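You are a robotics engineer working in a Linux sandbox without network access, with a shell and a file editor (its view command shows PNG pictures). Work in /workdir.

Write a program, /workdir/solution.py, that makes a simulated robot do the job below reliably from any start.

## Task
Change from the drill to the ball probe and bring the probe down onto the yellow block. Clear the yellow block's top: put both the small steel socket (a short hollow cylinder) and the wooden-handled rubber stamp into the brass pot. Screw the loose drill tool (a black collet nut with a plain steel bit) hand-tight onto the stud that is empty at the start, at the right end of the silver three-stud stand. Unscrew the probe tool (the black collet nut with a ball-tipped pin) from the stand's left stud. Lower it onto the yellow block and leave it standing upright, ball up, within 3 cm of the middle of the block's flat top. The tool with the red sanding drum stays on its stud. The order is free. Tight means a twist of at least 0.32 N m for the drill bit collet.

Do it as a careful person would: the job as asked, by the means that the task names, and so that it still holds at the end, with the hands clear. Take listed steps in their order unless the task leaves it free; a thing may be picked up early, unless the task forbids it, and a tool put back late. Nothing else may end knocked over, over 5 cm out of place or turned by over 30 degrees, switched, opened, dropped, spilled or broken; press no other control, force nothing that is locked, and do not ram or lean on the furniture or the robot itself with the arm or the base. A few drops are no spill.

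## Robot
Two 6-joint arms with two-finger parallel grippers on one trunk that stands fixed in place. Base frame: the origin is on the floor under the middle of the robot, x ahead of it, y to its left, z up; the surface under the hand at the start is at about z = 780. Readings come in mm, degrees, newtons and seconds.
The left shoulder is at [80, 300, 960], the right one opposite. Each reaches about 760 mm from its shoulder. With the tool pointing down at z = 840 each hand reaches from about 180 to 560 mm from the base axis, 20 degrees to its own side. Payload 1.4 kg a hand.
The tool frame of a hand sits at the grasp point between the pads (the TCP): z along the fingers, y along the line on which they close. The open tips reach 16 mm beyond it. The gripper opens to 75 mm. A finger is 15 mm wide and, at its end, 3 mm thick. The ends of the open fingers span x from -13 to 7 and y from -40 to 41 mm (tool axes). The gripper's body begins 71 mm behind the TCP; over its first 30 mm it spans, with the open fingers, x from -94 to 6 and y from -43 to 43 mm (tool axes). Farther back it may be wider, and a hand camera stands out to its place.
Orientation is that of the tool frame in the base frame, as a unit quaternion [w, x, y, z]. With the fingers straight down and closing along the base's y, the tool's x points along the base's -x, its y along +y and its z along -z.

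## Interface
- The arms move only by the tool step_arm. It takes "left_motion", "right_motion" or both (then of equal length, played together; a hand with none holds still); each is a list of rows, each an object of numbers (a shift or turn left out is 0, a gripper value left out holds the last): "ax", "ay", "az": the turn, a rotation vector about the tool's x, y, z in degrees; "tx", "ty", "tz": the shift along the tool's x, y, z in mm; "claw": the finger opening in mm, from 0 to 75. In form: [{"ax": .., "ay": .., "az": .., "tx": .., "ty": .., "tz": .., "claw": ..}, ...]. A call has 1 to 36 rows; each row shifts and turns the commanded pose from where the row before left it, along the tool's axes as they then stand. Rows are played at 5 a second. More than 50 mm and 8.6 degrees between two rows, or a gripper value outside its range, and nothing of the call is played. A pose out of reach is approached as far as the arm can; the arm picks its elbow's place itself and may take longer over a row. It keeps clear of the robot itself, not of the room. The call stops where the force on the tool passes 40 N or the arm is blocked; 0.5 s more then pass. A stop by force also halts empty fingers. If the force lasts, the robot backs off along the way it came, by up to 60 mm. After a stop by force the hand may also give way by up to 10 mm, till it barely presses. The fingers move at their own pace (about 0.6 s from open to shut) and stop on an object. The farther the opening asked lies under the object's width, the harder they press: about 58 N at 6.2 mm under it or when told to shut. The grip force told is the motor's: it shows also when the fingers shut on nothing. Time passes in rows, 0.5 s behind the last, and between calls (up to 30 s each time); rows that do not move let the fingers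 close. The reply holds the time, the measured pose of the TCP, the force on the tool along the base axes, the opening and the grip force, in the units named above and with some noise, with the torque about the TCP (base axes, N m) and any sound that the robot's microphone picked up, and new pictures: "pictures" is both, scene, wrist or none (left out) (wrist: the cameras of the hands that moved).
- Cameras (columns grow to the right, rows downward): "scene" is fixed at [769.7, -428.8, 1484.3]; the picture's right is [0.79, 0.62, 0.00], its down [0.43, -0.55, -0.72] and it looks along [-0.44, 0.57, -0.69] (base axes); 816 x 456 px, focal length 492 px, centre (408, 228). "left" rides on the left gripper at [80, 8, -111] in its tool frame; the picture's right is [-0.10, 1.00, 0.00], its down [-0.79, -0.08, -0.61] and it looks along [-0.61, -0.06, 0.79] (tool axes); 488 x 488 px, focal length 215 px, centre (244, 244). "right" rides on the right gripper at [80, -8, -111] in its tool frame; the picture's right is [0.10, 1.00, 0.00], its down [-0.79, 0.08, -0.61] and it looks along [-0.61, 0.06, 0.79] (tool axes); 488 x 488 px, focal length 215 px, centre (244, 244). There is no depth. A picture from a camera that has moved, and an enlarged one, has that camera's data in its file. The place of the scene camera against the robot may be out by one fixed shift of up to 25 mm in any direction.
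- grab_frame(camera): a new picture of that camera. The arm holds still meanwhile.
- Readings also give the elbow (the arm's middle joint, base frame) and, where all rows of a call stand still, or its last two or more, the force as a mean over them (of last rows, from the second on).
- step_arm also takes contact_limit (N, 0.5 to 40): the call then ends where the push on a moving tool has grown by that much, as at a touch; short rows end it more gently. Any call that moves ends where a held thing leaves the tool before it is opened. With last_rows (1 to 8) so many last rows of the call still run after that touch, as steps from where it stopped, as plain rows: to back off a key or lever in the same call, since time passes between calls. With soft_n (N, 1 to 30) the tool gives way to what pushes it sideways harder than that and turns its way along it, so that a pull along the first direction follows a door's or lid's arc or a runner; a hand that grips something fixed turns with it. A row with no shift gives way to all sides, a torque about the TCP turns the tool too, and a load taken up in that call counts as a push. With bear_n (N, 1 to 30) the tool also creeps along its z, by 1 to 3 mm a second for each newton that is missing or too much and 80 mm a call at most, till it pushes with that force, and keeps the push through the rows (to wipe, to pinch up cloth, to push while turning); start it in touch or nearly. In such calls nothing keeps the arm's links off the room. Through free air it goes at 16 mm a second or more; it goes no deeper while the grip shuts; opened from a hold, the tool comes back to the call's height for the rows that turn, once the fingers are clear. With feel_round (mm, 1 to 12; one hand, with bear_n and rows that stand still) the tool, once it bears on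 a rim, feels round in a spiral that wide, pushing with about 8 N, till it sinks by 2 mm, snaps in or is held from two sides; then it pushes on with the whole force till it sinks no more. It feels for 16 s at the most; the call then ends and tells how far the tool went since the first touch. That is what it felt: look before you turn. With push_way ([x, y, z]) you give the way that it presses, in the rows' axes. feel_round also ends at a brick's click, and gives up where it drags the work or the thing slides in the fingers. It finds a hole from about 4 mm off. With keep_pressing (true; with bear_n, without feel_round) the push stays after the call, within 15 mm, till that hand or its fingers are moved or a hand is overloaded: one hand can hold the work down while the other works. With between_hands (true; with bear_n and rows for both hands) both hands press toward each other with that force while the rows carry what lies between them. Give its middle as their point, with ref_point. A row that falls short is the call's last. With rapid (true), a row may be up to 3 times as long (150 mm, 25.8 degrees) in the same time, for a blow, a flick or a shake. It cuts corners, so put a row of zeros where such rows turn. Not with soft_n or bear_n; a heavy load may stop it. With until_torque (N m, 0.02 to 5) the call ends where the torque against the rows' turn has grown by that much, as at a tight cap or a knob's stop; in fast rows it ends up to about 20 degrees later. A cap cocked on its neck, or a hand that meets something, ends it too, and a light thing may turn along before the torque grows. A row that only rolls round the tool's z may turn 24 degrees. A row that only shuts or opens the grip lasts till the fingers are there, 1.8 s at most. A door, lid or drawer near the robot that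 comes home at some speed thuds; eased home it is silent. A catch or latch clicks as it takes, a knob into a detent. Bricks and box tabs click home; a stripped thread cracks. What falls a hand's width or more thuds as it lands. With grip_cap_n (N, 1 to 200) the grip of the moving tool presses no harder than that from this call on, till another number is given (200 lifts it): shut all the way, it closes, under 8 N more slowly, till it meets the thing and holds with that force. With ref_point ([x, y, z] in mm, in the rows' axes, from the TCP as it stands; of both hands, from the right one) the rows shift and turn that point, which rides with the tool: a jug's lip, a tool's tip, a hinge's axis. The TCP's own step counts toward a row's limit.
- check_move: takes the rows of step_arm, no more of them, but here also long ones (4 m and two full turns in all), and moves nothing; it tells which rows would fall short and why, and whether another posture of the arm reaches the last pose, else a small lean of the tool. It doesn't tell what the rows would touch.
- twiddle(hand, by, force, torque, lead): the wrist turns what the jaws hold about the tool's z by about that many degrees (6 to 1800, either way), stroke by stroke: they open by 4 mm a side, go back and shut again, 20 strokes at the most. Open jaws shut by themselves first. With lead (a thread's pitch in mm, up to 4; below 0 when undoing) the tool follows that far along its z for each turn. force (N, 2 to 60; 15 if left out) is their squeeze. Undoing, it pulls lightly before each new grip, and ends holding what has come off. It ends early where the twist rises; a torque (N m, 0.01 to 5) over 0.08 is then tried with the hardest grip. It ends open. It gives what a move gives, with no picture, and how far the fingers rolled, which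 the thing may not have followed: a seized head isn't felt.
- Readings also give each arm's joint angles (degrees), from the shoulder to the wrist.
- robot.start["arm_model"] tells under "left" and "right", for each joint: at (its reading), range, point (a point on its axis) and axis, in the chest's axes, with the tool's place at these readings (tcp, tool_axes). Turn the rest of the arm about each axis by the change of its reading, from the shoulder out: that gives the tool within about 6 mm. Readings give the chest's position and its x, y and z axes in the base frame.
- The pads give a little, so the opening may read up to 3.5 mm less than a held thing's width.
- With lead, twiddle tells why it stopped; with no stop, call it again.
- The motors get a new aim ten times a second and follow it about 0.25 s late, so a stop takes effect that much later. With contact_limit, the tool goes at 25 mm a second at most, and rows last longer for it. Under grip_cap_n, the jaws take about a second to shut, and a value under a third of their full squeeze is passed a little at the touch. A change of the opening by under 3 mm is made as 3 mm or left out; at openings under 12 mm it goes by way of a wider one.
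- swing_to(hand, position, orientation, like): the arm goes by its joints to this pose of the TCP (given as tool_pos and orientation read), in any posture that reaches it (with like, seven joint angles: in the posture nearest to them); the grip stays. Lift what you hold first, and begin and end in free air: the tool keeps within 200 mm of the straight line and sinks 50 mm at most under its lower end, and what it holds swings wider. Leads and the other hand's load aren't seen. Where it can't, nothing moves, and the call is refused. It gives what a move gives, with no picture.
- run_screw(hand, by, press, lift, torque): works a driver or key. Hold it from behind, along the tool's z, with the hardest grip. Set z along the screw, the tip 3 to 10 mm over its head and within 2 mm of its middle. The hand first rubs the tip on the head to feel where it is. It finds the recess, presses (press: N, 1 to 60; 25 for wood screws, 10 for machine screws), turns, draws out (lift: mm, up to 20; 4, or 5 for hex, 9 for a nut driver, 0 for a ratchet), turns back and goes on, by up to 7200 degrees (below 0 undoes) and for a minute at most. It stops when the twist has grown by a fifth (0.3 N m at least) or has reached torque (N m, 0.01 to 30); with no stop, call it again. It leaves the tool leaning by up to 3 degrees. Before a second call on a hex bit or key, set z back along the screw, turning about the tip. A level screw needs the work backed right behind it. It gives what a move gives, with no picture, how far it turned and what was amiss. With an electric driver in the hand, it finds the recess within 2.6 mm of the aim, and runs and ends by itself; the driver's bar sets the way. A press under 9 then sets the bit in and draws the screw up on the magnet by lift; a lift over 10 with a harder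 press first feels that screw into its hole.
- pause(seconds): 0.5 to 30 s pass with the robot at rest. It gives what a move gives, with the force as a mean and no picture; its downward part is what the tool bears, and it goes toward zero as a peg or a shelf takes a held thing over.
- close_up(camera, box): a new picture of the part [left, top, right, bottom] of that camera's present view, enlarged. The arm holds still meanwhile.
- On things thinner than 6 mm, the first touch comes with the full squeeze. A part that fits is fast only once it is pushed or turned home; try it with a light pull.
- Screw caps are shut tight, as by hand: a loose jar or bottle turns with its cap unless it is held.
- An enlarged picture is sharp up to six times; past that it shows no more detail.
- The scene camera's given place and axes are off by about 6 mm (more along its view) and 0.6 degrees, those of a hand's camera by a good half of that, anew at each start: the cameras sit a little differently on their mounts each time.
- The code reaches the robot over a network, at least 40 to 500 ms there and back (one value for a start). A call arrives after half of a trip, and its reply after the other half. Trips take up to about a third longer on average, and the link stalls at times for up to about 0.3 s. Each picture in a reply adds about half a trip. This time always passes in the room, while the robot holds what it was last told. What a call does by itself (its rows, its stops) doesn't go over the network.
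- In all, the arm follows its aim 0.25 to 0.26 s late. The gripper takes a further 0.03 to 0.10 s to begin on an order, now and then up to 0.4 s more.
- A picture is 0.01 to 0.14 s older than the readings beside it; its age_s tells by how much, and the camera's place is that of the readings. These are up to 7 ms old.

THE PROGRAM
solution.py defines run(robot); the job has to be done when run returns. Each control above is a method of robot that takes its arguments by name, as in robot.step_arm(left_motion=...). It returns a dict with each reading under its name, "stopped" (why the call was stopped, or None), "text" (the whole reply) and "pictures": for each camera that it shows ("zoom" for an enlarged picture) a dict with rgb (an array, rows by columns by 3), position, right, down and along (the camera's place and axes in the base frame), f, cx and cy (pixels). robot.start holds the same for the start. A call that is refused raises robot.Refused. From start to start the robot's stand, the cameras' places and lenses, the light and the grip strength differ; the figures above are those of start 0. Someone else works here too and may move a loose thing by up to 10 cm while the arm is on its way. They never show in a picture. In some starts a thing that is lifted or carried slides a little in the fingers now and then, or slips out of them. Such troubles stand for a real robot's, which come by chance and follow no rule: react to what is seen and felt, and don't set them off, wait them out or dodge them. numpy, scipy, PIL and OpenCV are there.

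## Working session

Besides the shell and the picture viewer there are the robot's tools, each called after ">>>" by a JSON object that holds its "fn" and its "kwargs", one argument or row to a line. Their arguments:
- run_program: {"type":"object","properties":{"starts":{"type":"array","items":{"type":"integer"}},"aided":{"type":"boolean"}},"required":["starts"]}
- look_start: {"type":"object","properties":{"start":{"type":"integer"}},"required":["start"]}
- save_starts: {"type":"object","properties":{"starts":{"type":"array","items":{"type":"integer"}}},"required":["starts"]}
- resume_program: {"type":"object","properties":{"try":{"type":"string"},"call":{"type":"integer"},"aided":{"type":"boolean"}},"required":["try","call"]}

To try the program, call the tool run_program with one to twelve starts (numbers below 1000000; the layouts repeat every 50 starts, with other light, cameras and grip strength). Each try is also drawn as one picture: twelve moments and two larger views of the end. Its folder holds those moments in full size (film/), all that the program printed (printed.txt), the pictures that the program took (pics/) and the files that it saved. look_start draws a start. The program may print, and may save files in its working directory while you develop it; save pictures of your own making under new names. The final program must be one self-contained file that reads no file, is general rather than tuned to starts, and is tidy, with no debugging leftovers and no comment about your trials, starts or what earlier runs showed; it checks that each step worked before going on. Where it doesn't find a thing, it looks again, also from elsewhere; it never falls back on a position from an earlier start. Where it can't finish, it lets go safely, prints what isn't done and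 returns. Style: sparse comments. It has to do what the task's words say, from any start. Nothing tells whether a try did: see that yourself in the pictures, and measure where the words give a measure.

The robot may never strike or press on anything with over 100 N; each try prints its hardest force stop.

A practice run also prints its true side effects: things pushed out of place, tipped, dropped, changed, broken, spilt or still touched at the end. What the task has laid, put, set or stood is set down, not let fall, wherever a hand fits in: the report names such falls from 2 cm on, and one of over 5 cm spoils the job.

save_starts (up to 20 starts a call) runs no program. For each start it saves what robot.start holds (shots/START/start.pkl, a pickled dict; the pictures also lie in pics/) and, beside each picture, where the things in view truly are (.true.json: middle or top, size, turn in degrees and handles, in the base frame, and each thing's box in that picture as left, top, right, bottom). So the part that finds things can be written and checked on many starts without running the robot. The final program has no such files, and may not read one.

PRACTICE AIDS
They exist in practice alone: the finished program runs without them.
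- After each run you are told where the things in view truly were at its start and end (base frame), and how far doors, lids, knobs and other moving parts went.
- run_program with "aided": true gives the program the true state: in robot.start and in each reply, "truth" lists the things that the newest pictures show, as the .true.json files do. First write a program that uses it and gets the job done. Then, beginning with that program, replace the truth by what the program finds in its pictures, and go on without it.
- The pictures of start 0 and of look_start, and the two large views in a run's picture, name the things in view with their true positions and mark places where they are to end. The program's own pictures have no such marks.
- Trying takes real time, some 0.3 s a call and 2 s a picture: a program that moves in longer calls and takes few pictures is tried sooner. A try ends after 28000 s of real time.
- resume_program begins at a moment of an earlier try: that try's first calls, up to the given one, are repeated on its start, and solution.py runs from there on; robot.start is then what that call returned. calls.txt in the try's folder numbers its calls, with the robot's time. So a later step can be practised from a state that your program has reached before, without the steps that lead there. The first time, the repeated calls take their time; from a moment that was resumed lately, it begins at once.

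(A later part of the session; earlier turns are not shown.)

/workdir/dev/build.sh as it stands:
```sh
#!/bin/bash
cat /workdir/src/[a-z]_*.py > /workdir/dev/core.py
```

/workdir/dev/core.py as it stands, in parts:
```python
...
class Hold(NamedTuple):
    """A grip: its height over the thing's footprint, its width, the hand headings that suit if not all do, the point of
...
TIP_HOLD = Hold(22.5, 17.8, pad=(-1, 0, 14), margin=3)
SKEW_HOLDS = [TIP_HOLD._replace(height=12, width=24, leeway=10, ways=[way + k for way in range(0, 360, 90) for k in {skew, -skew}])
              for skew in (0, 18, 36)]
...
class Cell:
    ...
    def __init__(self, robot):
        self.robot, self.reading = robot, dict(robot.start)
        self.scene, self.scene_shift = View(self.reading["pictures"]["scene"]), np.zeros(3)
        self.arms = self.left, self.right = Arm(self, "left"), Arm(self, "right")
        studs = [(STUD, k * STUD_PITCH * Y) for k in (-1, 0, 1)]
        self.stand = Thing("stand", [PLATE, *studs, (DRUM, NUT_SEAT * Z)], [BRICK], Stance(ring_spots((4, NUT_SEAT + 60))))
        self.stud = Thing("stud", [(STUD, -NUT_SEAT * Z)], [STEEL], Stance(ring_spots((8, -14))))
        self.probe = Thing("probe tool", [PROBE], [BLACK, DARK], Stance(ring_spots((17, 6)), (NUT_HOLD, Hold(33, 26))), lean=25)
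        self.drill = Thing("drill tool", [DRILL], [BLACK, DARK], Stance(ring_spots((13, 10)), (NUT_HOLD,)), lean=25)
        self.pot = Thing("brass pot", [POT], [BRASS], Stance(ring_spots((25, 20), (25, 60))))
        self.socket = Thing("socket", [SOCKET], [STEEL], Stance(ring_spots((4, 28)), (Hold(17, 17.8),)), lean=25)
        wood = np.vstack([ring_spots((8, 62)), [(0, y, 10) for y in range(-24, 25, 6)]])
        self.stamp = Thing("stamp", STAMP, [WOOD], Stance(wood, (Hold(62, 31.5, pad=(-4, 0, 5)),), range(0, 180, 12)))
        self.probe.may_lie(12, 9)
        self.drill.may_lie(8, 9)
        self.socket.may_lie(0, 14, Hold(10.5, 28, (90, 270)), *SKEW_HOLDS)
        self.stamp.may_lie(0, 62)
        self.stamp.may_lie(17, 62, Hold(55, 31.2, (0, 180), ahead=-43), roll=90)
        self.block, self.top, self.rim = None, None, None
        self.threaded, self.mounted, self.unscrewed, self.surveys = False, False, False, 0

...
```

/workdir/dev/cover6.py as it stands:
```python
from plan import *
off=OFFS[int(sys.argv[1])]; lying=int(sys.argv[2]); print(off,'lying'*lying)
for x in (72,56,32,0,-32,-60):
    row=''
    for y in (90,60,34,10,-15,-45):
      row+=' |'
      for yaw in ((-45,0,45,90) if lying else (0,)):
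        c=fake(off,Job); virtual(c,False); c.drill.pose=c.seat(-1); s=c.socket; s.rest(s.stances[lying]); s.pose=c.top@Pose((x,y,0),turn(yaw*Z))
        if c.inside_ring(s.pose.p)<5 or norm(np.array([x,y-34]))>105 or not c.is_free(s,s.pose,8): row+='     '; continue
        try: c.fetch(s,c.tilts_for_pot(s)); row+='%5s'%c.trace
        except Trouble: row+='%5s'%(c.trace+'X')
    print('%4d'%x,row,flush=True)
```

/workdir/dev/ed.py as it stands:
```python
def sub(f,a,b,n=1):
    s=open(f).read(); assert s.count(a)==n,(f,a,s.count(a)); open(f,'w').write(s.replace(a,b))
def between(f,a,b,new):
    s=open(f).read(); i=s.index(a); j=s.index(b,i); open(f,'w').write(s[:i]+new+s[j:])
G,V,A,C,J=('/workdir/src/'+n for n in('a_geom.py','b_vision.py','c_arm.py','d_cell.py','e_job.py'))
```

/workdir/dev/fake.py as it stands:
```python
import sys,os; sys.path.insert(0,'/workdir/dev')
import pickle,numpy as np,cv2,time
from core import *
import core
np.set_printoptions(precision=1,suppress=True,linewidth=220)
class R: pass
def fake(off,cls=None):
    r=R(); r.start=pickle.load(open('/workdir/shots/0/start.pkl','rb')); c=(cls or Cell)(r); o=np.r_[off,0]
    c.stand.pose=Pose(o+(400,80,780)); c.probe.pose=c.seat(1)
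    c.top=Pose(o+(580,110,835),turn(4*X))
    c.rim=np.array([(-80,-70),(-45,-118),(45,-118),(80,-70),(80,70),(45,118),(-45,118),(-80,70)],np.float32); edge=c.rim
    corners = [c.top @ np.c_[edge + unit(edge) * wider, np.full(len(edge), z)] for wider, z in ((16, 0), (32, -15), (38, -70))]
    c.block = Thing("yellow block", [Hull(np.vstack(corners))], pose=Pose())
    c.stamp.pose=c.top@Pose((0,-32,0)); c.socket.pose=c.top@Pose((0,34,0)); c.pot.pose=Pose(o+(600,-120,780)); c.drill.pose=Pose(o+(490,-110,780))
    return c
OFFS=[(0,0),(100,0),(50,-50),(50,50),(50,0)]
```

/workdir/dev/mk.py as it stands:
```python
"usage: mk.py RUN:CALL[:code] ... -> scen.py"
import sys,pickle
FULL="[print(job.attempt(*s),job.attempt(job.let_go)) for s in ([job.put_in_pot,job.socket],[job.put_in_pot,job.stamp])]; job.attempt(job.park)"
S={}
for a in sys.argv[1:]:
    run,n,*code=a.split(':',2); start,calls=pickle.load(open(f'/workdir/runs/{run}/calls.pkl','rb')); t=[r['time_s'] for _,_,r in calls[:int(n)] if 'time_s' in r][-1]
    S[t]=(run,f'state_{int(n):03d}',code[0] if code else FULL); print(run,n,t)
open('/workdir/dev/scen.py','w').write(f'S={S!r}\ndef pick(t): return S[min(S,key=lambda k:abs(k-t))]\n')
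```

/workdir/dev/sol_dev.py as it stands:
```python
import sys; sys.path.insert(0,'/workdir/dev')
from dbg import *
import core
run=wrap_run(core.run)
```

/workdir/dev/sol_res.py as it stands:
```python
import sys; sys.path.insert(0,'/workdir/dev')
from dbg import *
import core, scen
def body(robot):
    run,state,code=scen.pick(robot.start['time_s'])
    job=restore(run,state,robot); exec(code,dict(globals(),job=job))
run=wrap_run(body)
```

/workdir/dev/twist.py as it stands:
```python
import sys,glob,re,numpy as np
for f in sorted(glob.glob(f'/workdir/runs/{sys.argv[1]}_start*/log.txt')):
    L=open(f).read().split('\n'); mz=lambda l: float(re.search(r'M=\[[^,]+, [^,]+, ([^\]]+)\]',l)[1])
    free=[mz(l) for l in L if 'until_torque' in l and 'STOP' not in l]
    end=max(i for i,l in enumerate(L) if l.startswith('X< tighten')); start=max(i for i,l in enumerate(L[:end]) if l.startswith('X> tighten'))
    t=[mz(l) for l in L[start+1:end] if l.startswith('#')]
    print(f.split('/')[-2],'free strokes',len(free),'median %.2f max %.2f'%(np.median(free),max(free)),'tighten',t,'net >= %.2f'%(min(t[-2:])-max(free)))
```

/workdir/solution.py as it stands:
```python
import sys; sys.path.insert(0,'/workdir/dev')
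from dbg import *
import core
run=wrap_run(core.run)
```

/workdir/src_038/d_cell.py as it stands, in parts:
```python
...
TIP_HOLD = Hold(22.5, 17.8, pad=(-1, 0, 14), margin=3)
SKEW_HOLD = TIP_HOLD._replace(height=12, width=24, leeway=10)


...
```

```bash
cd /workdir/dev; cat > /tmp/e.py <<'E'
import sys; sys.path.insert(0,'/workdir/dev')
from ed import *
between(C,'SKEW_HOLDS = [','\n\n\nclass Match','''SKEW_HOLDS = [Hold(12, 24, (*range(skew, 360, 90), *range(-skew, 270, 90)), TIP_HOLD.pad, margin=3, leeway=10)
              for skew in (0, 18, 36)]''')
E
python /tmp/e.py; sh build.sh; awk 'length>130' core.py; cat plan.py | head -50; mkdir -p /tmp/old; cp plan.py cover6.py fake.py /tmp/old/; cp core_038.py /tmp/old/core.py; (cd /tmp/old; sed -i 's#/workdir/dev#/tmp/old#' *.py; time timeout 560 python cover6.py 1 1 > /tmp/old.txt 2>&1) & time timeout 560 python cover6.py 1 1; wait; cat /tmp/old.txt
```

```text
from fake import *
def virtual(c,talk=True):
    j3=lambda a,p:int(a.solve(p,3)[2])
    def pick(arm,thing,g):
        if not g: raise Trouble('reach')
        thing.hold=g.hold; arm.held,arm.grip=thing,g.pose.inv@thing.pose
        if talk: print('  pick',thing.name,arm.side,'tilt',g.tilt,'J3',j3(arm,g.pose),g.hold[:2])
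        c.trace+=arm.side[0]
    def sd(arm,place,asides=AROUND):
        t=arm.held; pose=c.stand_for(arm,t,arm.grip,place,asides)
        if not pose: raise Trouble('set')
        q=pose@arm.grip; t.pose=Pose(place.p,swing(q.axis,place.axis)@q.R); arm.held=None
        if talk: print('  set',place.p,'lean %.0f tilt %.0f head %.0f'%(angle(q.axis,place.axis),angle(pose.axis,-Z),wrap(bearing(pose.R@Y)-90)),arm.solve(pose,3))
    c.pick,c.set_down,c.trace=pick,sd,''
    return j3
if __name__=='__main__':
  for off in OFFS:
    c=fake(off,Job); print(off); L,Rr=c.left,c.right; j3=virtual(c)
    c.fetch(c.drill,SLANTS)
    h=c.sweep(Rr,c.drill,c.seat(-1)); print('  sweep',int(h[-1]-h[0])); Rr.held=None; c.drill.pose=c.seat(-1)
    for thing in c.socket,c.stamp:
        arm,pot=Rr,c.pot; t=time.time()
        c.fetch(thing, c.tilts_for_pot(thing)); c.reading['right_grip_width']=thing.width-1.5
        r=(c.stamp_release if thing is c.stamp else c.socket_release)(arm)
        print('  release tilt %.0f low %.0f lean %.0f'%(angle(r.axis,-Z),(r@arm.grip@thing.skin)[:,2].min()-787,angle((r@arm.grip).axis,Z)),'J3',j3(arm,r),'%.1fs'%(time.time()-t)); arm.held=None; thing.pose=None
    g=c.grasp_for(L,c.probe,c.top,SLANTS,[NUT_HOLD]); L.grip=holding(Pose(),NUT_HOLD,0,g.tilt).inv; h=c.sweep(L,c.probe,c.seat(1)); print('  probe tilt',g[3],'J3',j3(L,g[1]),'sweep',int(h[-1]-h[0]))
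    L.held=c.probe; c.carry(L,c.probe,[c.top])
(100, 0) lying
  72  |                     |    X   lr    X   lr |    X    X    X    X |   lX   lX   lX   lX |   lX   lX   lX   lX |                    
  56  |   lr   lr   lr   lr |   lr   lr   lr   lr |   lr   lr   lr   lr |   lX  llr   lX  llr |   lX   lX   lX   lX |   lX   lX   lX   lX
(100, 0) lying
  72  |                     |   lr   lr   lr   lr |    X    X    X    X |   lX   lX   lX   lX |   lX   lX   lX   lX |                    
  56  |   lr   lr   lr   lr |   lr   lr   lr   lr |   lr   lr   lr   lr |  llr  llr  llr  llr |   lX   lX   lX   lX |   lX   lX   lX   lX
  32  |   lr   lr   lr   lr |   lr   lr   lr   lr |   lr   lr   lr   lr |  llr                |                     |                    
real	9m20.011s
user	9m14.544s
sys	0m0.205s

real	9m20.014s
user	9m12.670s
sys	0m0.226s
```

```bash
cd /workdir/dev; cat > /tmp/e.py <<'E'
import sys; sys.path.insert(0,'/workdir/dev')
from ed import *
between(C,'SKEW_HOLDS = [','\n\n\nclass Match','''SKEW_HOLD = TIP_HOLD._replace(height=12, width=24, leeway=10)
SQUARE_HOLD = SKEW_HOLD._replace(ways=(*range(-12, 270, 90), *range(0, 360, 90), *range(12, 360, 90)))''')
sub(C,'*SKEW_HOLDS)','SQUARE_HOLD, SKEW_HOLD)')
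E
python /tmp/e.py; sh build.sh; awk 'length>130' core.py; python mk.py 039_start151:136:"job.attempt(job.put_in_pot,job.socket); job.attempt(job.let_go); job.attempt(job.put_in_pot,job.stamp); job.attempt(job.park)"; cp sol_res.py ../solution.py
```

```text
039_start151 136 247.1
```

>>> {"fn": "resume_program", "kwargs": {
  "try": "039_start151",
  "call": 136
}}

```text
start 151: the program ran to its end; ended at 415 s after 120 calls; force stops 0; side effects: none; picture: runs/040_start151/film.png
truly, at the start (base frame, mm): socket middle [680.0, 144.0, 852.0], turned -90.0 degrees; brass oil pot middle [700.0, -120.0, 820.0], turned -90.0 degrees; rubber stamp middle [680.0, 78.0, 872.0], turned -90.0 degrees; right collet stud middle [500.0, -5.0, 809.0], turned -90.0 degrees; left collet stud middle [500.0, 165.0, 809.0], turned -90.0 degrees; ball probe collet middle [500.0, 165.0, 853.0], turned -90.0 degrees; yellow block top top [680.0, 110.0, 835.0], turned 0.0 degrees; sanding block middle [480.0, 480.0, 795.0], turned -80.0 degrees; sanding drum collet middle [500.0, 80.0, 853.0], turned -90.0 degrees; drill bit collet middle [590.0, -110.0, 817.0], turned -90.0 degrees; small yellow block middle [678.0, 110.0, 813.0], turned 0.0 degrees; sponge middle [480.0, 630.0, 796.0]; index card middle [610.0, 640.0, 781.0], turned -95.0 degrees
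truly, at the end (base frame, mm): socket middle [733.0, -112.0, 798.0], turned -122.0 degrees; brass oil pot middle [710.0, -119.0, 820.0], turned -89.0 degrees; rubber stamp middle [698.0, -124.0, 841.0], turned -132.0 degrees; right collet stud middle [500.0, -5.0, 809.0], turned -90.0 degrees; left collet stud middle [500.0, 165.0, 809.0], turned -90.0 degrees; ball probe collet middle [500.0, 165.0, 853.0], turned -90.0 degrees; yellow block top top [680.0, 110.0, 835.0], turned 0.0 degrees; sanding block middle [480.0, 480.0, 795.0], turned -80.0 degrees; sponge middle [480.0, 630.0, 796.0]; sanding drum collet middle [500.0, 80.0, 853.0], turned -90.0 degrees; drill bit collet middle [500.0, -5.0, 853.0], turned -9.0 degrees
```

```bash
cd /workdir; grep -v close_up runs/040_start151/log.txt | cut -c1-170 | head -40; cp dev/sol_dev.py solution.py
```

```text
X> put_in_pot socket
X> search brass pot
X> search socket
X> pass_over socket
X> carry socket
X> set_down
#1 t=253.5 step_arm l n=19   p=[619.7, 27.6, 870.7] F=[-8.4, 3.6, 0.4] M=[0.0, 0.1, 0.01] w=15.7 g=58.7
#3 t=254.9 pause r n=0  {'seconds': 0.7} p=[301.8, -354.8, 984.4] F=[1.1, 0.0, 1.1] M=[-0.01, -0.05, 0.05] w=59.1 g=0.0
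   fit[1] socket [ 9.7  0.3 23.4] [ -30.8 -129.6   13.6] moved [-1.5  0.2  0.1  0.1 -2.2 -0.1] share 0.59
   detect[2] socket [16.   0.2 37.8] [ -35.7 -150.9    8.7] share 0.54 0.2s
   detect[3] socket [19.7  0.2 33.6] [ -31.  -132.    13.7] share 0.88 0.2s
   detect[4] socket [19.2  0.2 35.3] [ -31.1 -131.2   13.3] share 0.87 0.2s
   detect[5] socket [20.3  0.3 33.2] [ -30.1 -128.7   14.7] share 0.90 0.2s
   detect[6] socket [20.3  0.1 35.3] [ -28.  -119.4   16.3] share 0.84 0.2s
   detect[7] socket [20.5  0.2 35.3] [ -27.4 -117.4   17. ] share 0.76 0.2s
   detect[8] socket [22.5  0.3 30.1] [ -23.4 -101.5   19.8] share 0.73 0.2s
#5 t=257.9 step_arm l n=4   p=[625.3, 25.2, 871.0] F=[-3.5, 2.2, -0.9] M=[-0.01, 0.01, 0.06] w=15.7 g=59.1
#6 t=258.7 step_arm l n=1   p=[625.1, 24.9, 869.0] F=[-2.9, 1.9, 0.5] M=[0.03, 0.05, 0.03] w=15.7 g=59.1
#7 t=259.5 step_arm l n=1   p=[626.3, 24.7, 868.0] F=[-1.4, 1.1, 0.7] M=[0.03, 0.05, 0.03] w=15.7 g=59.2
#8 t=260.3 step_arm l n=1   p=[625.4, 24.8, 860.7] F=[-1.1, -0.2, 0.3] M=[0.04, 0.09, 0.01] w=15.7 g=58.8
#9 t=261.1 step_arm l n=1   p=[627.2, 24.1, 859.7] F=[-2.7, 1.3, 1.0] M=[0.02, 0.11, 0.0] w=15.7 g=58.6
#10 t=261.9 step_arm l n=1   p=[628.8, 23.8, 859.7] F=[4.2, -0.4, 2.9] M=[0.07, 0.11, 0.03] w=15.7 g=58.8
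#11 t=262.8 step_arm l n=1   p=[631.0, 22.5, 859.3] F=[7.3, -2.4, 3.8] M=[0.07, 0.13, 0.04] w=15.7 g=59.5
X< feel [11.5 12.5]
#12 t=263.7 step_arm l n=1   p=[630.8, 22.5, 859.1] F=[-11.6, 4.4, -1.2] M=[-0.05, -0.06, 0.03] w=15.7 g=59.1
X> release 16 41.0
#13 t=264.9 step_arm l n=2 [31.7]  p=[630.0, 22.5, 859.1] F=[0.8, -0.3, 1.0] M=[-0.06, -0.1, -0.02] w=31.6 g=0.1
#14 t=266.3 step_arm l n=4   p=[625.7, 24.8, 880.3] F=[-6.8, 2.6, -1.8] M=[-0.03, -0.05, 0.03] w=31.6 g=0.1
   detect[9] socket [633.7   4.3 833. ] [  4.6   0.8 -24.5] share 0.85 0.3s
X> pick socket
#16 t=271.5 step_arm l n=20   p=[290.8, 365.9, 980.2] F=[2.6, -0.2, 1.5] M=[-0.02, -0.03, 0.02] w=31.6 g=0.0
#17 t=276.3 step_arm r n=20 [39.8]  p=[631.9, 12.6, 912.4] F=[-10.1, -4.9, -1.7] M=[0.02, -0.02, 0.0] w=40.3 g=0.1
   detect[10] socket [627.1  10.2 828.2] [  5.    0.4 -24.5] share 0.89 0.5s
#19 t=277.9 step_arm r n=2   p=[620.0, 22.1, 898.7] F=[4.8, 2.3, 0.2] M=[-0.11, 0.09, 0.05] w=40.3 g=0.1
#20 t=278.9 step_arm r n=2   p=[625.0, 23.7, 889.1] F=[5.0, 3.6, 0.9] M=[-0.06, 0.03, 0.05] w=40.3 g=0.0
#21 t=279.8 step_arm r n=1   p=[621.3, 22.9, 881.0] F=[-5.4, -3.4, 0.4] M=[0.03, -0.11, 0.09] w=40.3 g=0.0
   detect[11] socket [627.6   8.3 828.2] [  4.8   0.6 -24.5] share 0.88 0.3s
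#23 t=281.5 step_arm r n=3   p=[623.0, 20.0, 875.1] F=[0.8, 0.9, 2.5] M=[-0.04, 0.06, -0.02] w=40.3 g=0.2
#24 t=282.3 step_arm r n=1   p=[621.9, 19.4, 867.9] F=[-0.3, 0.8, 2.3] M=[-0.03, 0.08, 0.05] w=40.3 g=0.0
#25 t=283.5 step_arm r n=2 [0.0]  p=[623.1, 19.8, 867.7] F=[3.0, 1.7, 2.0] M=[-0.07, 0.14, 0.0] w=17.9 g=58.7
```

>>> {"fn": "run_program", "kwargs": {
  "starts": [104,109,110,112,113,114,161,166,171,176,181,185]
}}

```text
start 104: the program ran to its end; ended at 751 s after 398 calls; force stops 0; side effects: none; picture: runs/041_start104/film.png
truly, at the start (base frame, mm): socket middle [630.0, 144.0, 852.0], turned -90.0 degrees; brass oil pot middle [650.0, -120.0, 820.0], turned -90.0 degrees; rubber stamp middle [630.0, 78.0, 872.0], turned -90.0 degrees; right collet stud middle [450.0, -5.0, 809.0], turned -90.0 degrees; left collet stud middle [450.0, 165.0, 809.0], turned -90.0 degrees; ball probe collet middle [450.0, 165.0, 853.0], turned -90.0 degrees; yellow block top top [630.0, 110.0, 835.0], turned 0.0 degrees; sanding block middle [430.0, 480.0, 795.0], turned -80.0 degrees; sanding drum collet middle [450.0, 80.0, 853.0], turned -90.0 degrees; drill bit collet middle [540.0, -110.0, 817.0], turned -90.0 degrees; small yellow block middle [628.0, 110.0, 813.0], turned 0.0 degrees; sponge middle [430.0, 630.0, 796.0]; index card middle [560.0, 640.0, 781.0], turned -95.0 degrees; molded cover middle [730.0, 570.0, 797.0], turned -86.0 degrees
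truly, at the end (base frame, mm): socket middle [683.0, -113.0, 798.0], turned -141.0 degrees; brass oil pot middle [659.0, -118.0, 820.0], turned -90.0 degrees; rubber stamp middle [646.0, -121.0, 841.0], turned -106.0 degrees; right collet stud middle [450.0, -5.0, 809.0], turned -90.0 degrees; left collet stud middle [450.0, 165.0, 809.0], turned -90.0 degrees; ball probe collet middle [639.0, 109.0, 873.0], turned -91.0 degrees; yellow block top top [630.0, 110.0, 835.0], turned 0.0 degrees; sanding block middle [430.0, 480.0, 795.0], turned -80.0 degrees; sponge middle [430.0, 630.0, 796.0]; sanding drum collet middle [450.0, 80.0, 853.0], turned -90.0 degrees; drill bit collet middle [450.0, -5.0, 853.0], turned -19.0 degrees; index card middle [560.0, 640.0, 781.0], turned -95.0 degrees

start 109: the program ran to its end; ended at 752 s after 382 calls; force stops 0; side effects: none; picture: runs/041_start109/film.png
truly, at the start (base frame, mm): socket middle [630.0, 144.0, 852.0], turned -90.0 degrees; brass oil pot middle [650.0, -120.0, 820.0], turned -90.0 degrees; rubber stamp middle [630.0, 78.0, 872.0], turned -90.0 degrees; right collet stud middle [450.0, -5.0, 809.0], turned -90.0 degrees; left collet stud middle [450.0, 165.0, 809.0], turned -90.0 degrees; ball probe collet middle [450.0, 165.0, 853.0], turned -90.0 degrees; yellow block top top [630.0, 110.0, 835.0], turned 0.0 degrees; sanding block middle [430.0, 480.0, 795.0], turned -80.0 degrees; sanding drum collet middle [450.0, 80.0, 853.0], turned -90.0 degrees; drill bit collet middle [540.0, -110.0, 817.0], turned -90.0 degrees; small yellow block middle [628.0, 110.0, 813.0], turned 0.0 degrees; index card middle [560.0, 640.0, 781.0], turned -95.0 degrees; molded cover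 middle [730.0, 570.0, 797.0], turned -86.0 degrees
truly, at the end (base frame, mm): socket middle [682.0, -111.0, 798.0], turned -127.0 degrees; brass oil pot middle [659.0, -118.0, 820.0], turned -91.0 degrees; rubber stamp middle [652.0, -118.0, 847.0], turned -106.0 degrees; right collet stud middle [450.0, -5.0, 809.0], turned -90.0 degrees; left collet stud middle [450.0, 165.0, 809.0], turned -90.0 degrees; ball probe collet middle [635.0, 108.0, 873.0], turned -85.0 degrees; yellow block top top [630.0, 110.0, 835.0], turned 0.0 degrees; sanding drum collet middle [450.0, 80.0, 853.0], turned -90.0 degrees; drill bit collet middle [450.0, -5.0, 853.0], turned -8.0 degrees

start 110: the program ran to its end; ended at 641 s after 339 calls; force stops 0; side effects: none; picture: runs/041_start110/film.png
truly, at the start (base frame, mm): socket middle [580.0, 144.0, 852.0], turned -90.0 degrees; brass oil pot middle [600.0, -120.0, 820.0], turned -90.0 degrees; rubber stamp middle [580.0, 78.0, 872.0], turned -90.0 degrees; right collet stud middle [400.0, -5.0, 809.0], turned -90.0 degrees; left collet stud middle [400.0, 165.0, 809.0], turned -90.0 degrees; ball probe collet middle [400.0, 165.0, 853.0], turned -90.0 degrees; yellow block top top [580.0, 110.0, 835.0], turned 0.0 degrees; sanding block middle [380.0, 480.0, 795.0], turned -80.0 degrees; sanding drum collet middle [400.0, 80.0, 853.0], turned -90.0 degrees; drill bit collet middle [490.0, -110.0, 817.0], turned -90.0 degrees; small yellow block middle [578.0, 110.0, 813.0], turned 0.0 degrees; sponge middle [380.0, 630.0, 796.0]; index card middle [510.0, 640.0, 781.0], turned -95.0 degrees; molded cover middle [680.0, 570.0, 797.0], turned -86.0 degrees; scrap tin middle [800.0,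 350.0, 818.0], turned -90.0 degrees
truly, at the end (base frame, mm): socket middle [619.0, -114.0, 798.0], turned -97.0 degrees; brass oil pot middle [607.0, -121.0, 820.0], turned -89.0 degrees; rubber stamp middle [593.0, -125.0, 846.0], turned -108.0 degrees; right collet stud middle [400.0, -5.0, 809.0], turned -90.0 degrees; left collet stud middle [400.0, 165.0, 809.0], turned -90.0 degrees; ball probe collet middle [582.0, 107.0, 873.0], turned -76.0 degrees; yellow block top top [580.0, 110.0, 835.0], turned 0.0 degrees; sanding block middle [380.0, 480.0, 795.0], turned -80.0 degrees; sanding drum collet middle [400.0, 80.0, 853.0], turned -90.0 degrees; sponge middle [380.0, 630.0, 796.0]; index card middle [510.0, 640.0, 781.0], turned -95.0 degrees; drill bit collet middle [400.0, -5.0, 853.0], turned -8.0 degrees; small yellow block middle [578.0, 110.0, 813.0], turned 0.0 degrees

start 112: the program ran to its end; ended at 558 s after 354 calls; force stops 0; side effects: none; picture: runs/041_start112/film.png
truly, at the start (base frame, mm): socket middle [630.0, 94.0, 852.0], turned -90.0 degrees; brass oil pot middle [650.0, -170.0, 820.0], turned -90.0 degrees; rubber stamp middle [630.0, 28.0, 872.0], turned -90.0 degrees; right collet stud middle [450.0, -55.0, 809.0], turned -90.0 degrees; left collet stud middle [450.0, 115.0, 809.0], turned -90.0 degrees; ball probe collet middle [450.0, 115.0, 853.0], turned -90.0 degrees; yellow block top top [630.0, 60.0, 835.0], turned 0.0 degrees; sanding block middle [430.0, 430.0, 795.0], turned -80.0 degrees; drill bit collet middle [540.0, -160.0, 817.0], turned -90.0 degrees; sanding drum collet middle [450.0, 30.0, 853.0], turned -90.0 degrees; sponge middle [430.0, 580.0, 796.0]; small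 yellow block middle [628.0, 60.0, 813.0], turned 0.0 degrees; index card middle [560.0, 590.0, 781.0], turned -95.0 degrees; molded cover middle [730.0, 520.0, 797.0], turned -86.0 degrees
truly, at the end (base frame, mm): socket middle [671.0, -166.0, 798.0], turned -112.0 degrees; brass oil pot middle [655.0, -173.0, 820.0], turned -88.0 degrees; rubber stamp middle [641.0, -176.0, 845.0], turned -107.0 degrees; right collet stud middle [450.0, -55.0, 809.0], turned -90.0 degrees; left collet stud middle [450.0, 115.0, 809.0], turned -90.0 degrees; ball probe collet middle [638.0, 56.0, 873.0], turned -118.0 degrees; yellow block top top [630.0, 60.0, 835.0], turned 0.0 degrees; sanding block middle [430.0, 430.0, 795.0], turned -80.0 degrees; sponge middle [430.0, 580.0, 796.0]; drill bit collet middle [450.0, -55.0, 853.0], turned -14.0 degrees; sanding drum collet middle [450.0, 30.0, 853.0], turned -90.0 degrees

start 113: the program ran to its end; ended at 635 s after 441 calls; force stops 0; side effects: none; picture: runs/041_start113/film.png
truly, at the start (base frame, mm): socket middle [630.0, 194.0, 852.0], turned -90.0 degrees; brass oil pot middle [650.0, -70.0, 820.0], turned -90.0 degrees; rubber stamp middle [630.0, 128.0, 872.0], turned -90.0 degrees; right collet stud middle [450.0, 45.0, 809.0], turned -90.0 degrees; left collet stud middle [450.0, 215.0, 809.0], turned -90.0 degrees; ball probe collet middle [450.0, 215.0, 853.0], turned -90.0 degrees; yellow block top top [630.0, 160.0, 835.0], turned 0.0 degrees; sanding drum collet middle [450.0, 130.0, 853.0], turned -90.0 degrees; sanding block middle [430.0, 530.0, 795.0], turned -80.0 degrees; small yellow block middle [628.0, 160.0, 813.0], turned 0.0 degrees; drill bit collet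 middle [540.0, -60.0, 817.0], turned -90.0 degrees; sponge middle [430.0, 680.0, 796.0]; index card middle [560.0, 690.0, 781.0], turned -95.0 degrees
truly, at the end (base frame, mm): socket middle [677.0, -63.0, 798.0], turned -141.0 degrees; brass oil pot middle [654.0, -70.0, 820.0], turned -89.0 degrees; rubber stamp middle [641.0, -74.0, 841.0], turned -104.0 degrees; right collet stud middle [450.0, 45.0, 809.0], turned -90.0 degrees; left collet stud middle [450.0, 215.0, 809.0], turned -90.0 degrees; ball probe collet middle [632.0, 159.0, 873.0], turned -91.0 degrees; yellow block top top [630.0, 160.0, 835.0], turned 0.0 degrees; sanding block middle [430.0, 530.0, 795.0], turned -80.0 degrees; sanding drum collet middle [450.0, 130.0, 853.0], turned -90.0 degrees; drill bit collet middle [450.0, 45.0, 853.0], turned -21.0 degrees; sponge middle [430.0, 680.0, 796.0]; small yellow block middle [628.0, 160.0, 813.0], turned 0.0 degrees

start 114: the program ran to its end; ended at 675 s after 379 calls; force stops 0; side effects: none; picture: runs/041_start114/film.png
truly, at the start (base frame, mm): socket middle [630.0, 144.0, 852.0], turned -90.0 degrees; brass oil pot middle [650.0, -120.0, 820.0], turned -90.0 degrees; rubber stamp middle [630.0, 78.0, 872.0], turned -90.0 degrees; right collet stud middle [450.0, -5.0, 809.0], turned -90.0 degrees; left collet stud middle [450.0, 165.0, 809.0], turned -90.0 degrees; ball probe collet middle [450.0, 165.0, 853.0], turned -90.0 degrees; yellow block top top [630.0, 110.0, 835.0], turned 0.0 degrees; sanding block middle [430.0, 480.0, 795.0], turned -80.0 degrees; sanding drum collet middle [450.0, 80.0, 853.0], turned -90.0 degrees; drill bit collet middle [540.0, -110.0, 817.0], turned -90.0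 degrees; small yellow block middle [628.0, 110.0, 813.0], turned 0.0 degrees; index card middle [560.0, 640.0, 781.0], turned -95.0 degrees; molded cover middle [730.0, 570.0, 797.0], turned -86.0 degrees
truly, at the end (base frame, mm): socket middle [683.0, -116.0, 798.0], turned -128.0 degrees; brass oil pot middle [663.0, -122.0, 820.0], turned -90.0 degrees; rubber stamp middle [650.0, -126.0, 843.0], turned -104.0 degrees; right collet stud middle [450.0, -5.0, 809.0], turned -90.0 degrees; left collet stud middle [450.0, 165.0, 809.0], turned -90.0 degrees; ball probe collet middle [640.0, 107.0, 873.0], turned -96.0 degrees; yellow block top top [630.0, 110.0, 835.0], turned 0.0 degrees; sanding drum collet middle [450.0, 80.0, 853.0], turned -90.0 degrees; drill bit collet middle [450.0, -5.0, 853.0], turned -16.0 degrees

start 161: the program ran to its end; ended at 801 s after 461 calls; force stops 0; side effects: none; picture: runs/041_start161/film.png
truly, at the start (base frame, mm): socket middle [680.0, 144.0, 852.0], turned -90.0 degrees; brass oil pot middle [700.0, -120.0, 820.0], turned -90.0 degrees; rubber stamp middle [680.0, 78.0, 872.0], turned -90.0 degrees; right collet stud middle [500.0, -5.0, 809.0], turned -90.0 degrees; left collet stud middle [500.0, 165.0, 809.0], turned -90.0 degrees; ball probe collet middle [500.0, 165.0, 853.0], turned -90.0 degrees; yellow block top top [680.0, 110.0, 835.0], turned 0.0 degrees; sanding block middle [480.0, 480.0, 795.0], turned -80.0 degrees; sanding drum collet middle [500.0, 80.0, 853.0], turned -90.0 degrees; drill bit collet middle [590.0, -110.0, 817.0], turned -90.0 degrees; small yellow block middle [678.0, 110.0, 813.0], turned 0.0 degrees; sponge middle [480.0, 630.0, 796.0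]; index card middle [610.0, 640.0, 781.0], turned -95.0 degrees
truly, at the end (base frame, mm): socket middle [724.0, -116.0, 798.0], turned -135.0 degrees; brass oil pot middle [700.0, -122.0, 820.0], turned -88.0 degrees; rubber stamp middle [688.0, -126.0, 841.0], turned -130.0 degrees; right collet stud middle [500.0, -5.0, 809.0], turned -90.0 degrees; left collet stud middle [500.0, 165.0, 809.0], turned -90.0 degrees; ball probe collet middle [689.0, 109.0, 873.0], turned -47.0 degrees; yellow block top top [680.0, 110.0, 835.0], turned 0.0 degrees; sanding block middle [480.0, 480.0, 795.0], turned -80.0 degrees; sanding drum collet middle [500.0, 80.0, 853.0], turned -90.0 degrees; sponge middle [480.0, 630.0, 796.0]; drill bit collet middle [500.0, -5.0, 853.0], turned -14.0 degrees

start 166: the program ran to its end; ended at 717 s after 399 calls; force stops 0; side effects: none; picture: runs/041_start166/film.png
truly, at the start (base frame, mm): socket middle [680.0, 144.0, 852.0], turned -90.0 degrees; brass oil pot middle [700.0, -120.0, 820.0], turned -90.0 degrees; rubber stamp middle [680.0, 78.0, 872.0], turned -90.0 degrees; right collet stud middle [500.0, -5.0, 809.0], turned -90.0 degrees; left collet stud middle [500.0, 165.0, 809.0], turned -90.0 degrees; ball probe collet middle [500.0, 165.0, 853.0], turned -90.0 degrees; yellow block top top [680.0, 110.0, 835.0], turned 0.0 degrees; sanding block middle [480.0, 480.0, 795.0], turned -80.0 degrees; sanding drum collet middle [500.0, 80.0, 853.0], turned -90.0 degrees; drill bit collet middle [590.0, -110.0, 817.0], turned -90.0 degrees; small yellow block middle [678.0, 110.0, 813.0], turned 0.0 degrees; index card middle [610.0, 640.0, 781.0], turned -95.0 degrees
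truly, at the end (base frame, mm): socket middle [732.0, -112.0, 798.0], turned -122.0 degrees; brass oil pot middle [708.0, -119.0, 820.0], turned -89.0 degrees; rubber stamp middle [696.0, -123.0, 841.0], turned -133.0 degrees; right collet stud middle [500.0, -5.0, 809.0], turned -90.0 degrees; left collet stud middle [500.0, 165.0, 809.0], turned -90.0 degrees; ball probe collet middle [688.0, 109.0, 873.0], turned -95.0 degrees; yellow block top top [680.0, 110.0, 835.0], turned 0.0 degrees; sanding drum collet middle [500.0, 80.0, 853.0], turned -90.0 degrees; drill bit collet middle [500.0, -5.0, 853.0], turned -9.0 degrees

start 171: the program ran to its end; ended at 648 s after 420 calls; force stops 0; side effects: none; picture: runs/041_start171/film.png
truly, at the start (base frame, mm): socket middle [680.0, 144.0, 852.0], turned -90.0 degrees; brass oil pot middle [700.0, -120.0, 820.0], turned -90.0 degrees; rubber stamp middle [680.0, 78.0, 872.0], turned -90.0 degrees; right collet stud middle [500.0, -5.0, 809.0], turned -90.0 degrees; left collet stud middle [500.0, 165.0, 809.0], turned -90.0 degrees; ball probe collet middle [500.0, 165.0, 853.0], turned -90.0 degrees; yellow block top top [680.0, 110.0, 835.0], turned 0.0 degrees; sanding block middle [480.0, 480.0, 795.0], turned -80.0 degrees; sanding drum collet middle [500.0, 80.0, 853.0], turned -90.0 degrees; drill bit collet middle [590.0, -110.0, 817.0], turned -90.0 degrees; small yellow block middle [678.0, 110.0, 813.0], turned 0.0 degrees; sponge middle [480.0, 630.0, 796.0]; index card middle [610.0, 640.0, 781.0], turned -95.0 degrees
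truly, at the end (base frame, mm): socket middle [728.0, -112.0, 798.0], turned -135.0 degrees; brass oil pot middle [705.0, -119.0, 820.0], turned -89.0 degrees; rubber stamp middle [692.0, -122.0, 841.0], turned -131.0 degrees; right collet stud middle [500.0, -5.0, 809.0], turned -90.0 degrees; left collet stud middle [500.0, 165.0, 809.0], turned -90.0 degrees; ball probe collet middle [694.0, 108.0, 873.0], turned -122.0 degrees; yellow block top top [680.0, 110.0, 835.0], turned 0.0 degrees; sanding drum collet middle [500.0, 80.0, 853.0], turned -90.0 degrees; drill bit collet middle [500.0, -5.0, 853.0], turned -26.0 degrees

start 176: the program ran to its end; ended at 645 s after 414 calls; force stops 0; side effects: none; picture: runs/041_start176/film.png
truly, at the start (base frame, mm): socket middle [680.0, 144.0, 852.0], turned -90.0 degrees; brass oil pot middle [700.0, -120.0, 820.0], turned -90.0 degrees; rubber stamp middle [680.0, 78.0, 872.0], turned -90.0 degrees; right collet stud middle [500.0, -5.0, 809.0], turned -90.0 degrees; left collet stud middle [500.0, 165.0, 809.0], turned -90.0 degrees; ball probe collet middle [500.0, 165.0, 853.0], turned -90.0 degrees; yellow block top top [680.0, 110.0, 835.0], turned 0.0 degrees; sanding block middle [480.0, 480.0, 795.0], turned -80.0 degrees; sanding drum collet middle [500.0, 80.0, 853.0], turned -90.0 degrees; drill bit collet middle [590.0, -110.0, 817.0], turned -90.0 degrees; small yellow block middle [678.0, 110.0, 813.0], turned 0.0 degrees; index card middle [610.0, 640.0, 781.0], turned -95.0 degrees
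truly, at the end (base frame, mm): socket middle [730.0, -114.0, 798.0], turned -75.0 degrees; brass oil pot middle [707.0, -120.0, 820.0], turned -88.0 degrees; rubber stamp middle [694.0, -123.0, 841.0], turned -135.0 degrees; right collet stud middle [500.0, -5.0, 809.0], turned -90.0 degrees; left collet stud middle [500.0, 165.0, 809.0], turned -90.0 degrees; ball probe collet middle [691.0, 107.0, 873.0], turned -94.0 degrees; yellow block top top [680.0, 110.0, 835.0], turned 0.0 degrees; sanding drum collet middle [500.0, 80.0, 853.0], turned -90.0 degrees; drill bit collet middle [500.0, -5.0, 853.0], turned -20.0 degrees

start 181: the program ran to its end; ended at 792 s after 416 calls; force stops 0; side effects: none; picture: runs/041_start181/film.png
truly, at the start (base frame, mm): socket middle [680.0, 144.0, 852.0], turned -90.0 degrees; brass oil pot middle [700.0, -120.0, 820.0], turned -90.0 degrees; rubber stamp middle [680.0, 78.0, 872.0], turned -90.0 degrees; right collet stud middle [500.0, -5.0, 809.0], turned -90.0 degrees; left collet stud middle [500.0, 165.0, 809.0], turned -90.0 degrees; ball probe collet middle [500.0, 165.0, 853.0], turned -90.0 degrees; yellow block top top [680.0, 110.0, 835.0], turned 0.0 degrees; sanding block middle [480.0, 480.0, 795.0], turned -80.0 degrees; sanding drum collet middle [500.0, 80.0, 853.0], turned -90.0 degrees; drill bit collet middle [590.0, -110.0, 817.0], turned -90.0 degrees; small yellow block middle [678.0, 110.0, 813.0], turned 0.0 degrees; sponge middle [480.0, 630.0, 796.0]; index card middle [610.0, 640.0, 781.0], turned -95.0 degrees
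truly, at the end (base frame, mm): socket middle [718.0, -113.0, 798.0], turned -124.0 degrees; brass oil pot middle [700.0, -121.0, 820.0], turned -93.0 degrees; rubber stamp middle [688.0, -126.0, 844.0], turned -144.0 degrees; right collet stud middle [500.0, -5.0, 809.0], turned -90.0 degrees; left collet stud middle [500.0, 165.0, 809.0], turned -90.0 degrees; ball probe collet middle [688.0, 109.0, 873.0], turned -92.0 degrees; yellow block top top [680.0, 110.0, 835.0], turned 0.0 degrees; sanding block middle [480.0, 480.0, 795.0], turned -80.0 degrees; sponge middle [480.0, 630.0, 796.0]; sanding drum collet middle [500.0, 80.0, 853.0], turned -90.0 degrees; drill bit collet middle [500.0, -5.0, 853.0], turned -9.0 degrees

start 185: the program ran to its end; ended at 831 s after 438 calls; force stops 0; side effects: none; picture: runs/041_start185/film.png
truly, at the start (base frame, mm): socket middle [680.0, 144.0, 852.0], turned -90.0 degrees; brass oil pot middle [700.0, -120.0, 820.0], turned -90.0 degrees; rubber stamp middle [680.0, 78.0, 872.0], turned -90.0 degrees; right collet stud middle [500.0, -5.0, 809.0], turned -90.0 degrees; left collet stud middle [500.0, 165.0, 809.0], turned -90.0 degrees; ball probe collet middle [500.0, 165.0, 853.0], turned -90.0 degrees; yellow block top top [680.0, 110.0, 835.0], turned 0.0 degrees; sanding block middle [480.0, 480.0, 795.0], turned -80.0 degrees; sanding drum collet middle [500.0, 80.0, 853.0], turned -90.0 degrees; drill bit collet middle [590.0, -110.0, 817.0], turned -90.0 degrees; small yellow block middle [678.0, 110.0, 813.0], turned 0.0 degrees; sponge middle [480.0, 630.0, 796.0]; index card middle [610.0, 640.0, 781.0], turned -95.0 degrees
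truly, at the end (base frame, mm): socket middle [727.0, -115.0, 798.0], turned -125.0 degrees; brass oil pot middle [704.0, -120.0, 820.0], turned -88.0 degrees; rubber stamp middle [691.0, -123.0, 841.0], turned -132.0 degrees; right collet stud middle [500.0, -5.0, 809.0], turned -90.0 degrees; left collet stud middle [500.0, 165.0, 809.0], turned -90.0 degrees; ball probe collet middle [692.0, 108.0, 873.0], turned -117.0 degrees; yellow block top top [680.0, 110.0, 835.0], turned 0.0 degrees; sanding block middle [480.0, 480.0, 795.0], turned -80.0 degrees; sanding drum collet middle [500.0, 80.0, 853.0], turned -90.0 degrees; drill bit collet middle [500.0, -5.0, 853.0], turned -12.0 degrees
```

```bash
cd /workdir; cp -r src src_041; cp dev/core.py dev/core_041.py; grep -E "^X!|^X~|BUG" runs/041_start*/log.txt | grep -vE "carry:|pass_over:" | cut -c1-150; cd dev; python twist.py 041 2>&1 | tail -14
```

```text
runs/041_start104/log.txt:X! pick: the socket was not where it had been
runs/041_start104/log.txt:X! put_in_pot: the socket was not where it had been
runs/041_start112/log.txt:X~ expect 11.1 of 22.0 settle pick
runs/041_start113/log.txt:X~ expect 11.3 of 22.0 settle pick
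runs/041_start161/log.txt:X~ expect 12.8 of 22.0 settle pick
runs/041_start166/log.txt:X~ expect 15.5 of 22.0 settle pick
runs/041_start166/log.txt:X~ expect 11.5 of 22.0 settle put_in_pot
runs/041_start171/log.txt:X~ expect 13.7 of 22.0 settle put_in_pot
runs/041_start171/log.txt:X~ expect 18.8 of 22.0 settle pick
runs/041_start181/log.txt:X~ expect 24.9 of 22.0 settle pick
runs/041_start181/log.txt:X! pick: the left hand is held back
runs/041_start181/log.txt:X! put_in_pot: the left hand is held back
runs/041_start185/log.txt:X~ expect 11.1 of 22.0 settle pick
runs/041_start185/log.txt:X~ expect 11.6 of 22.0 settle pick
041_start104 free strokes 11 median 0.10 max 0.12 tighten [0.31, 0.46, 0.43, 0.49, 0.52, 0.6, 0.59, 0.68, 0.62] net >= 0.50
041_start109 free strokes 11 median 0.14 max 0.17 tighten [0.36, 0.43, 0.52, 0.59, 0.54, 0.65, 0.64] net >= 0.47
041_start110 free strokes 11 median 0.13 max 0.18 tighten [0.42, 0.49, 0.54, 0.59, 0.68, 0.68] net >= 0.50
041_start112 free strokes 11 median 0.10 max 0.14 tighten [0.39, 0.5, 0.49, 0.55, 0.65, 0.68] net >= 0.51
041_start113 free strokes 11 median 0.08 max 0.14 tighten [0.3, 0.41, 0.55, 0.61, 0.6, 0.7, 0.56, 0.66, 0.91] net >= 0.52
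041_start114 free strokes 11 median 0.10 max 0.13 tighten [0.45, 0.45, 0.54, 0.49, 0.59, 0.7, 0.65] net >= 0.52
041_start161 free strokes 12 median 0.11 max 0.20 tighten [0.43, 0.51, 0.57, 0.61, 0.67, 0.6, 0.96, 1.31] net >= 0.76
041_start166 free strokes 11 median 0.07 max 0.11 tighten [0.45, 0.56, 0.55, 0.65, 0.65] net >= 0.54
041_start171 free strokes 12 median 0.12 max 0.17 tighten [0.39, 0.41, 0.48, 0.59, 0.59, 0.58, 0.61, 0.74, 0.71] net >= 0.54
041_start176 free strokes 11 median 0.09 max 0.15 tighten [0.32, 0.36, 0.42, 0.46, 0.53, 0.62, 0.61, 0.55, 0.7, 0.8] net >= 0.55
041_start181 free strokes 12 median 0.11 max 0.31 tighten [0.36, 0.46, 0.54, 0.54, 0.69, 0.69] net >= 0.38
041_start185 free strokes 11 median 0.11 max 0.15 tighten [0.39, 0.38, 0.59, 0.61, 0.59, 0.68, 0.68] net >= 0.53
```

```bash
cd /workdir; for r in 181 171 166; do grep -B7 -A3 -m1 -E "^X~ expect (24.9|18.8|15.5)" runs/041_start$r/log.txt | grep -v close_up| cut -c1-170; echo; done; grep -A3 "X> tighten" runs/041_start161/log.txt | head -3;  awk '/X> tighten/{f=1} f&&n++<14' runs/041_start161/log.txt | cut -c1-150
```

```text
X> pass_over stamp
X> carry stamp
X> pick stamp
#196 t=406.9 step_arm l n=20 [53.5]  p=[686.6, 89.4, 925.6] F=[-1.3, 0.7, 1.6] M=[0.0, 0.08, -0.02] w=53.1 g=0.0
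   detect[53] stamp [695.4  74.  836. ] [ 4.7 -0.3 -0.9] share 0.88 0.8s
#198 t=409.7 step_arm l n=2   p=[673.2, 83.2, 905.4] F=[-3.4, 1.5, -3.2] M=[-0.06, 0.08, -0.02] w=53.1 g=0.0
X~ expect 24.9 of 22.0 settle pick
X! pick: the left hand is held back
X! carry: the left hand is held back
X! pass_over: the left hand is held back

X> carry stamp
X> pick stamp
#191 t=324.2 step_arm r n=19   p=[299.4, -363.1, 983.7] F=[4.7, 0.2, 1.9] M=[0.01, 0.0, -0.02] w=23.1 g=0.0
#192 t=328.8 step_arm l n=19 [53.5]  p=[685.7, 78.4, 950.5] F=[-2.9, 2.2, -0.8] M=[-0.04, -0.02, -0.02] w=53.7 g=0.1
   detect[45] stamp [676.9  76.4 833.2] [ 4.8 -0.1 -0.2] share 0.88 0.7s
#194 t=331.4 step_arm l n=6   p=[668.2, 76.2, 929.4] F=[4.3, -1.2, -0.2] M=[-0.05, 0.04, 0.0] w=53.7 g=0.0
X~ expect 18.8 of 22.0 settle pick
#195 t=332.3 step_arm l n=2   p=[680.0, 71.0, 923.6] F=[-3.6, 2.0, 0.1] M=[0.01, 0.06, -0.02] w=53.7 g=0.3
#196 t=333.1 step_arm l n=1   p=[678.9, 71.5, 911.6] F=[12.5, -5.2, -0.1] M=[-0.05, 0.09, -0.04] w=53.7 g=0.1
#197 t=333.8 step_arm l n=1   p=[678.0, 71.2, 911.8] F=[14.8, -5.1, 0.1] M=[-0.04, 0.11, -0.05] w=53.7 g=0.0

X> carry socket
X> pick socket
#117 t=253.0 step_arm r n=19   p=[300.0, -358.9, 988.3] F=[2.8, -0.1, 2.2] M=[0.0, 0.05, 0.02] w=59.0 g=0.0
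#118 t=257.4 step_arm l n=18 [39.8]  p=[682.0, 146.1, 904.3] F=[0.8, 0.8, 1.5] M=[-0.03, 0.08, 0.03] w=40.1 g=0.0
   detect[32] socket [671.9 140.  839.4] [ 4.6 -0.1  0. ] share 0.89 0.4s
#120 t=259.4 step_arm l n=2   p=[669.4, 139.4, 891.3] F=[14.6, -3.0, 1.0] M=[0.04, 0.16, -0.06] w=40.1 g=0.1
X~ expect 15.5 of 22.0 settle pick
#121 t=260.6 step_arm l n=2   p=[673.9, 139.4, 884.7] F=[11.1, -2.3, -0.4] M=[0.07, 0.09, -0.03] w=40.1 g=0.0
#122 t=261.6 step_arm l n=1   p=[672.2, 139.8, 881.8] F=[6.0, -1.6, 0.0] M=[0.02, 0.07, -0.04] w=40.1 g=0.2

X> tighten
#138 t=268.1 step_arm r n=1   p=[500.8, -6.8, 832.7] F=[10.7, 3.8, -0.4] M=[-0.35, 0.78, 0.43] w=41.3 g=53.8
#139 t=269.1 step_arm r n=1   p=[500.4, -6.3, 832.5] F=[7.0, 1.6, -0.7] M=[-0.3, 0.56, 0.51] w=41.3 g=53.9
X> tighten
#138 t=268.1 step_arm r n=1   p=[500.8, -6.8, 832.7] F=[10.7, 3.8, -0.4] M=[-0.35, 0.78, 0.43] w=41.3 g=53.8
#139 t=269.1 step_arm r n=1   p=[500.4, -6.3, 832.5] F=[7.0, 1.6, -0.7] M=[-0.3, 0.56, 0.51] w=41.3 g=53.9
#140 t=270.1 step_arm r n=1   p=[500.2, -6.1, 832.6] F=[10.3, 4.4, 0.0] M=[-0.27, 0.76, 0.57] w=41.3 g=53.9
#141 t=271.1 step_arm r n=1   p=[500.1, -6.1, 832.5] F=[9.1, 2.2, -0.6] M=[-0.29, 0.67, 0.61] w=41.3 g=53.8
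#142 t=272.1 step_arm r n=1   p=[500.0, -6.2, 832.6] F=[13.1, 5.5, 0.3] M=[-0.19, 0.9, 0.67] w=41.3 g=53.9
#143 t=273.0 step_arm r n=1   p=[499.9, -6.2, 832.5] F=[11.0, 4.8, -0.2] M=[-0.17, 0.63, 0.6] w=41.3 g=53.9
#144 t=274.1 step_arm r n=1   p=[499.9, -6.1, 832.3] F=[10.9, 3.7, -0.6] M=[-0.12, 1.1, 0.96] w=41.4 g=53.8
#145 t=275.1 step_arm r n=1   p=[500.0, -6.1, 832.1] F=[9.8, 1.6, -0.2] M=[-0.11, 0.8, 1.31] w=41.4 g=54.0
X< tighten 1.0
#146 t=276.5 step_arm r n=2 [59.5]  p=[497.9, -7.7, 831.5] F=[6.5, 2.4, 0.5] M=[0.0, 0.04, 0.09] w=59.4 g=0.0
#147 t=278.4 step_arm r n=6   p=[497.2, -6.5, 913.3] F=[-4.4, -1.8, -2.7] M=[0.07, -0.01, -0.03] w=59.4 g=0.1
#148 close_up {'camera': 'right', 'box': [170, 103, 317, 249]}
   detect[31] drill tool [493.5   0.6 817.2] [0.  0.  0.5] share 0.91 0.2s
```

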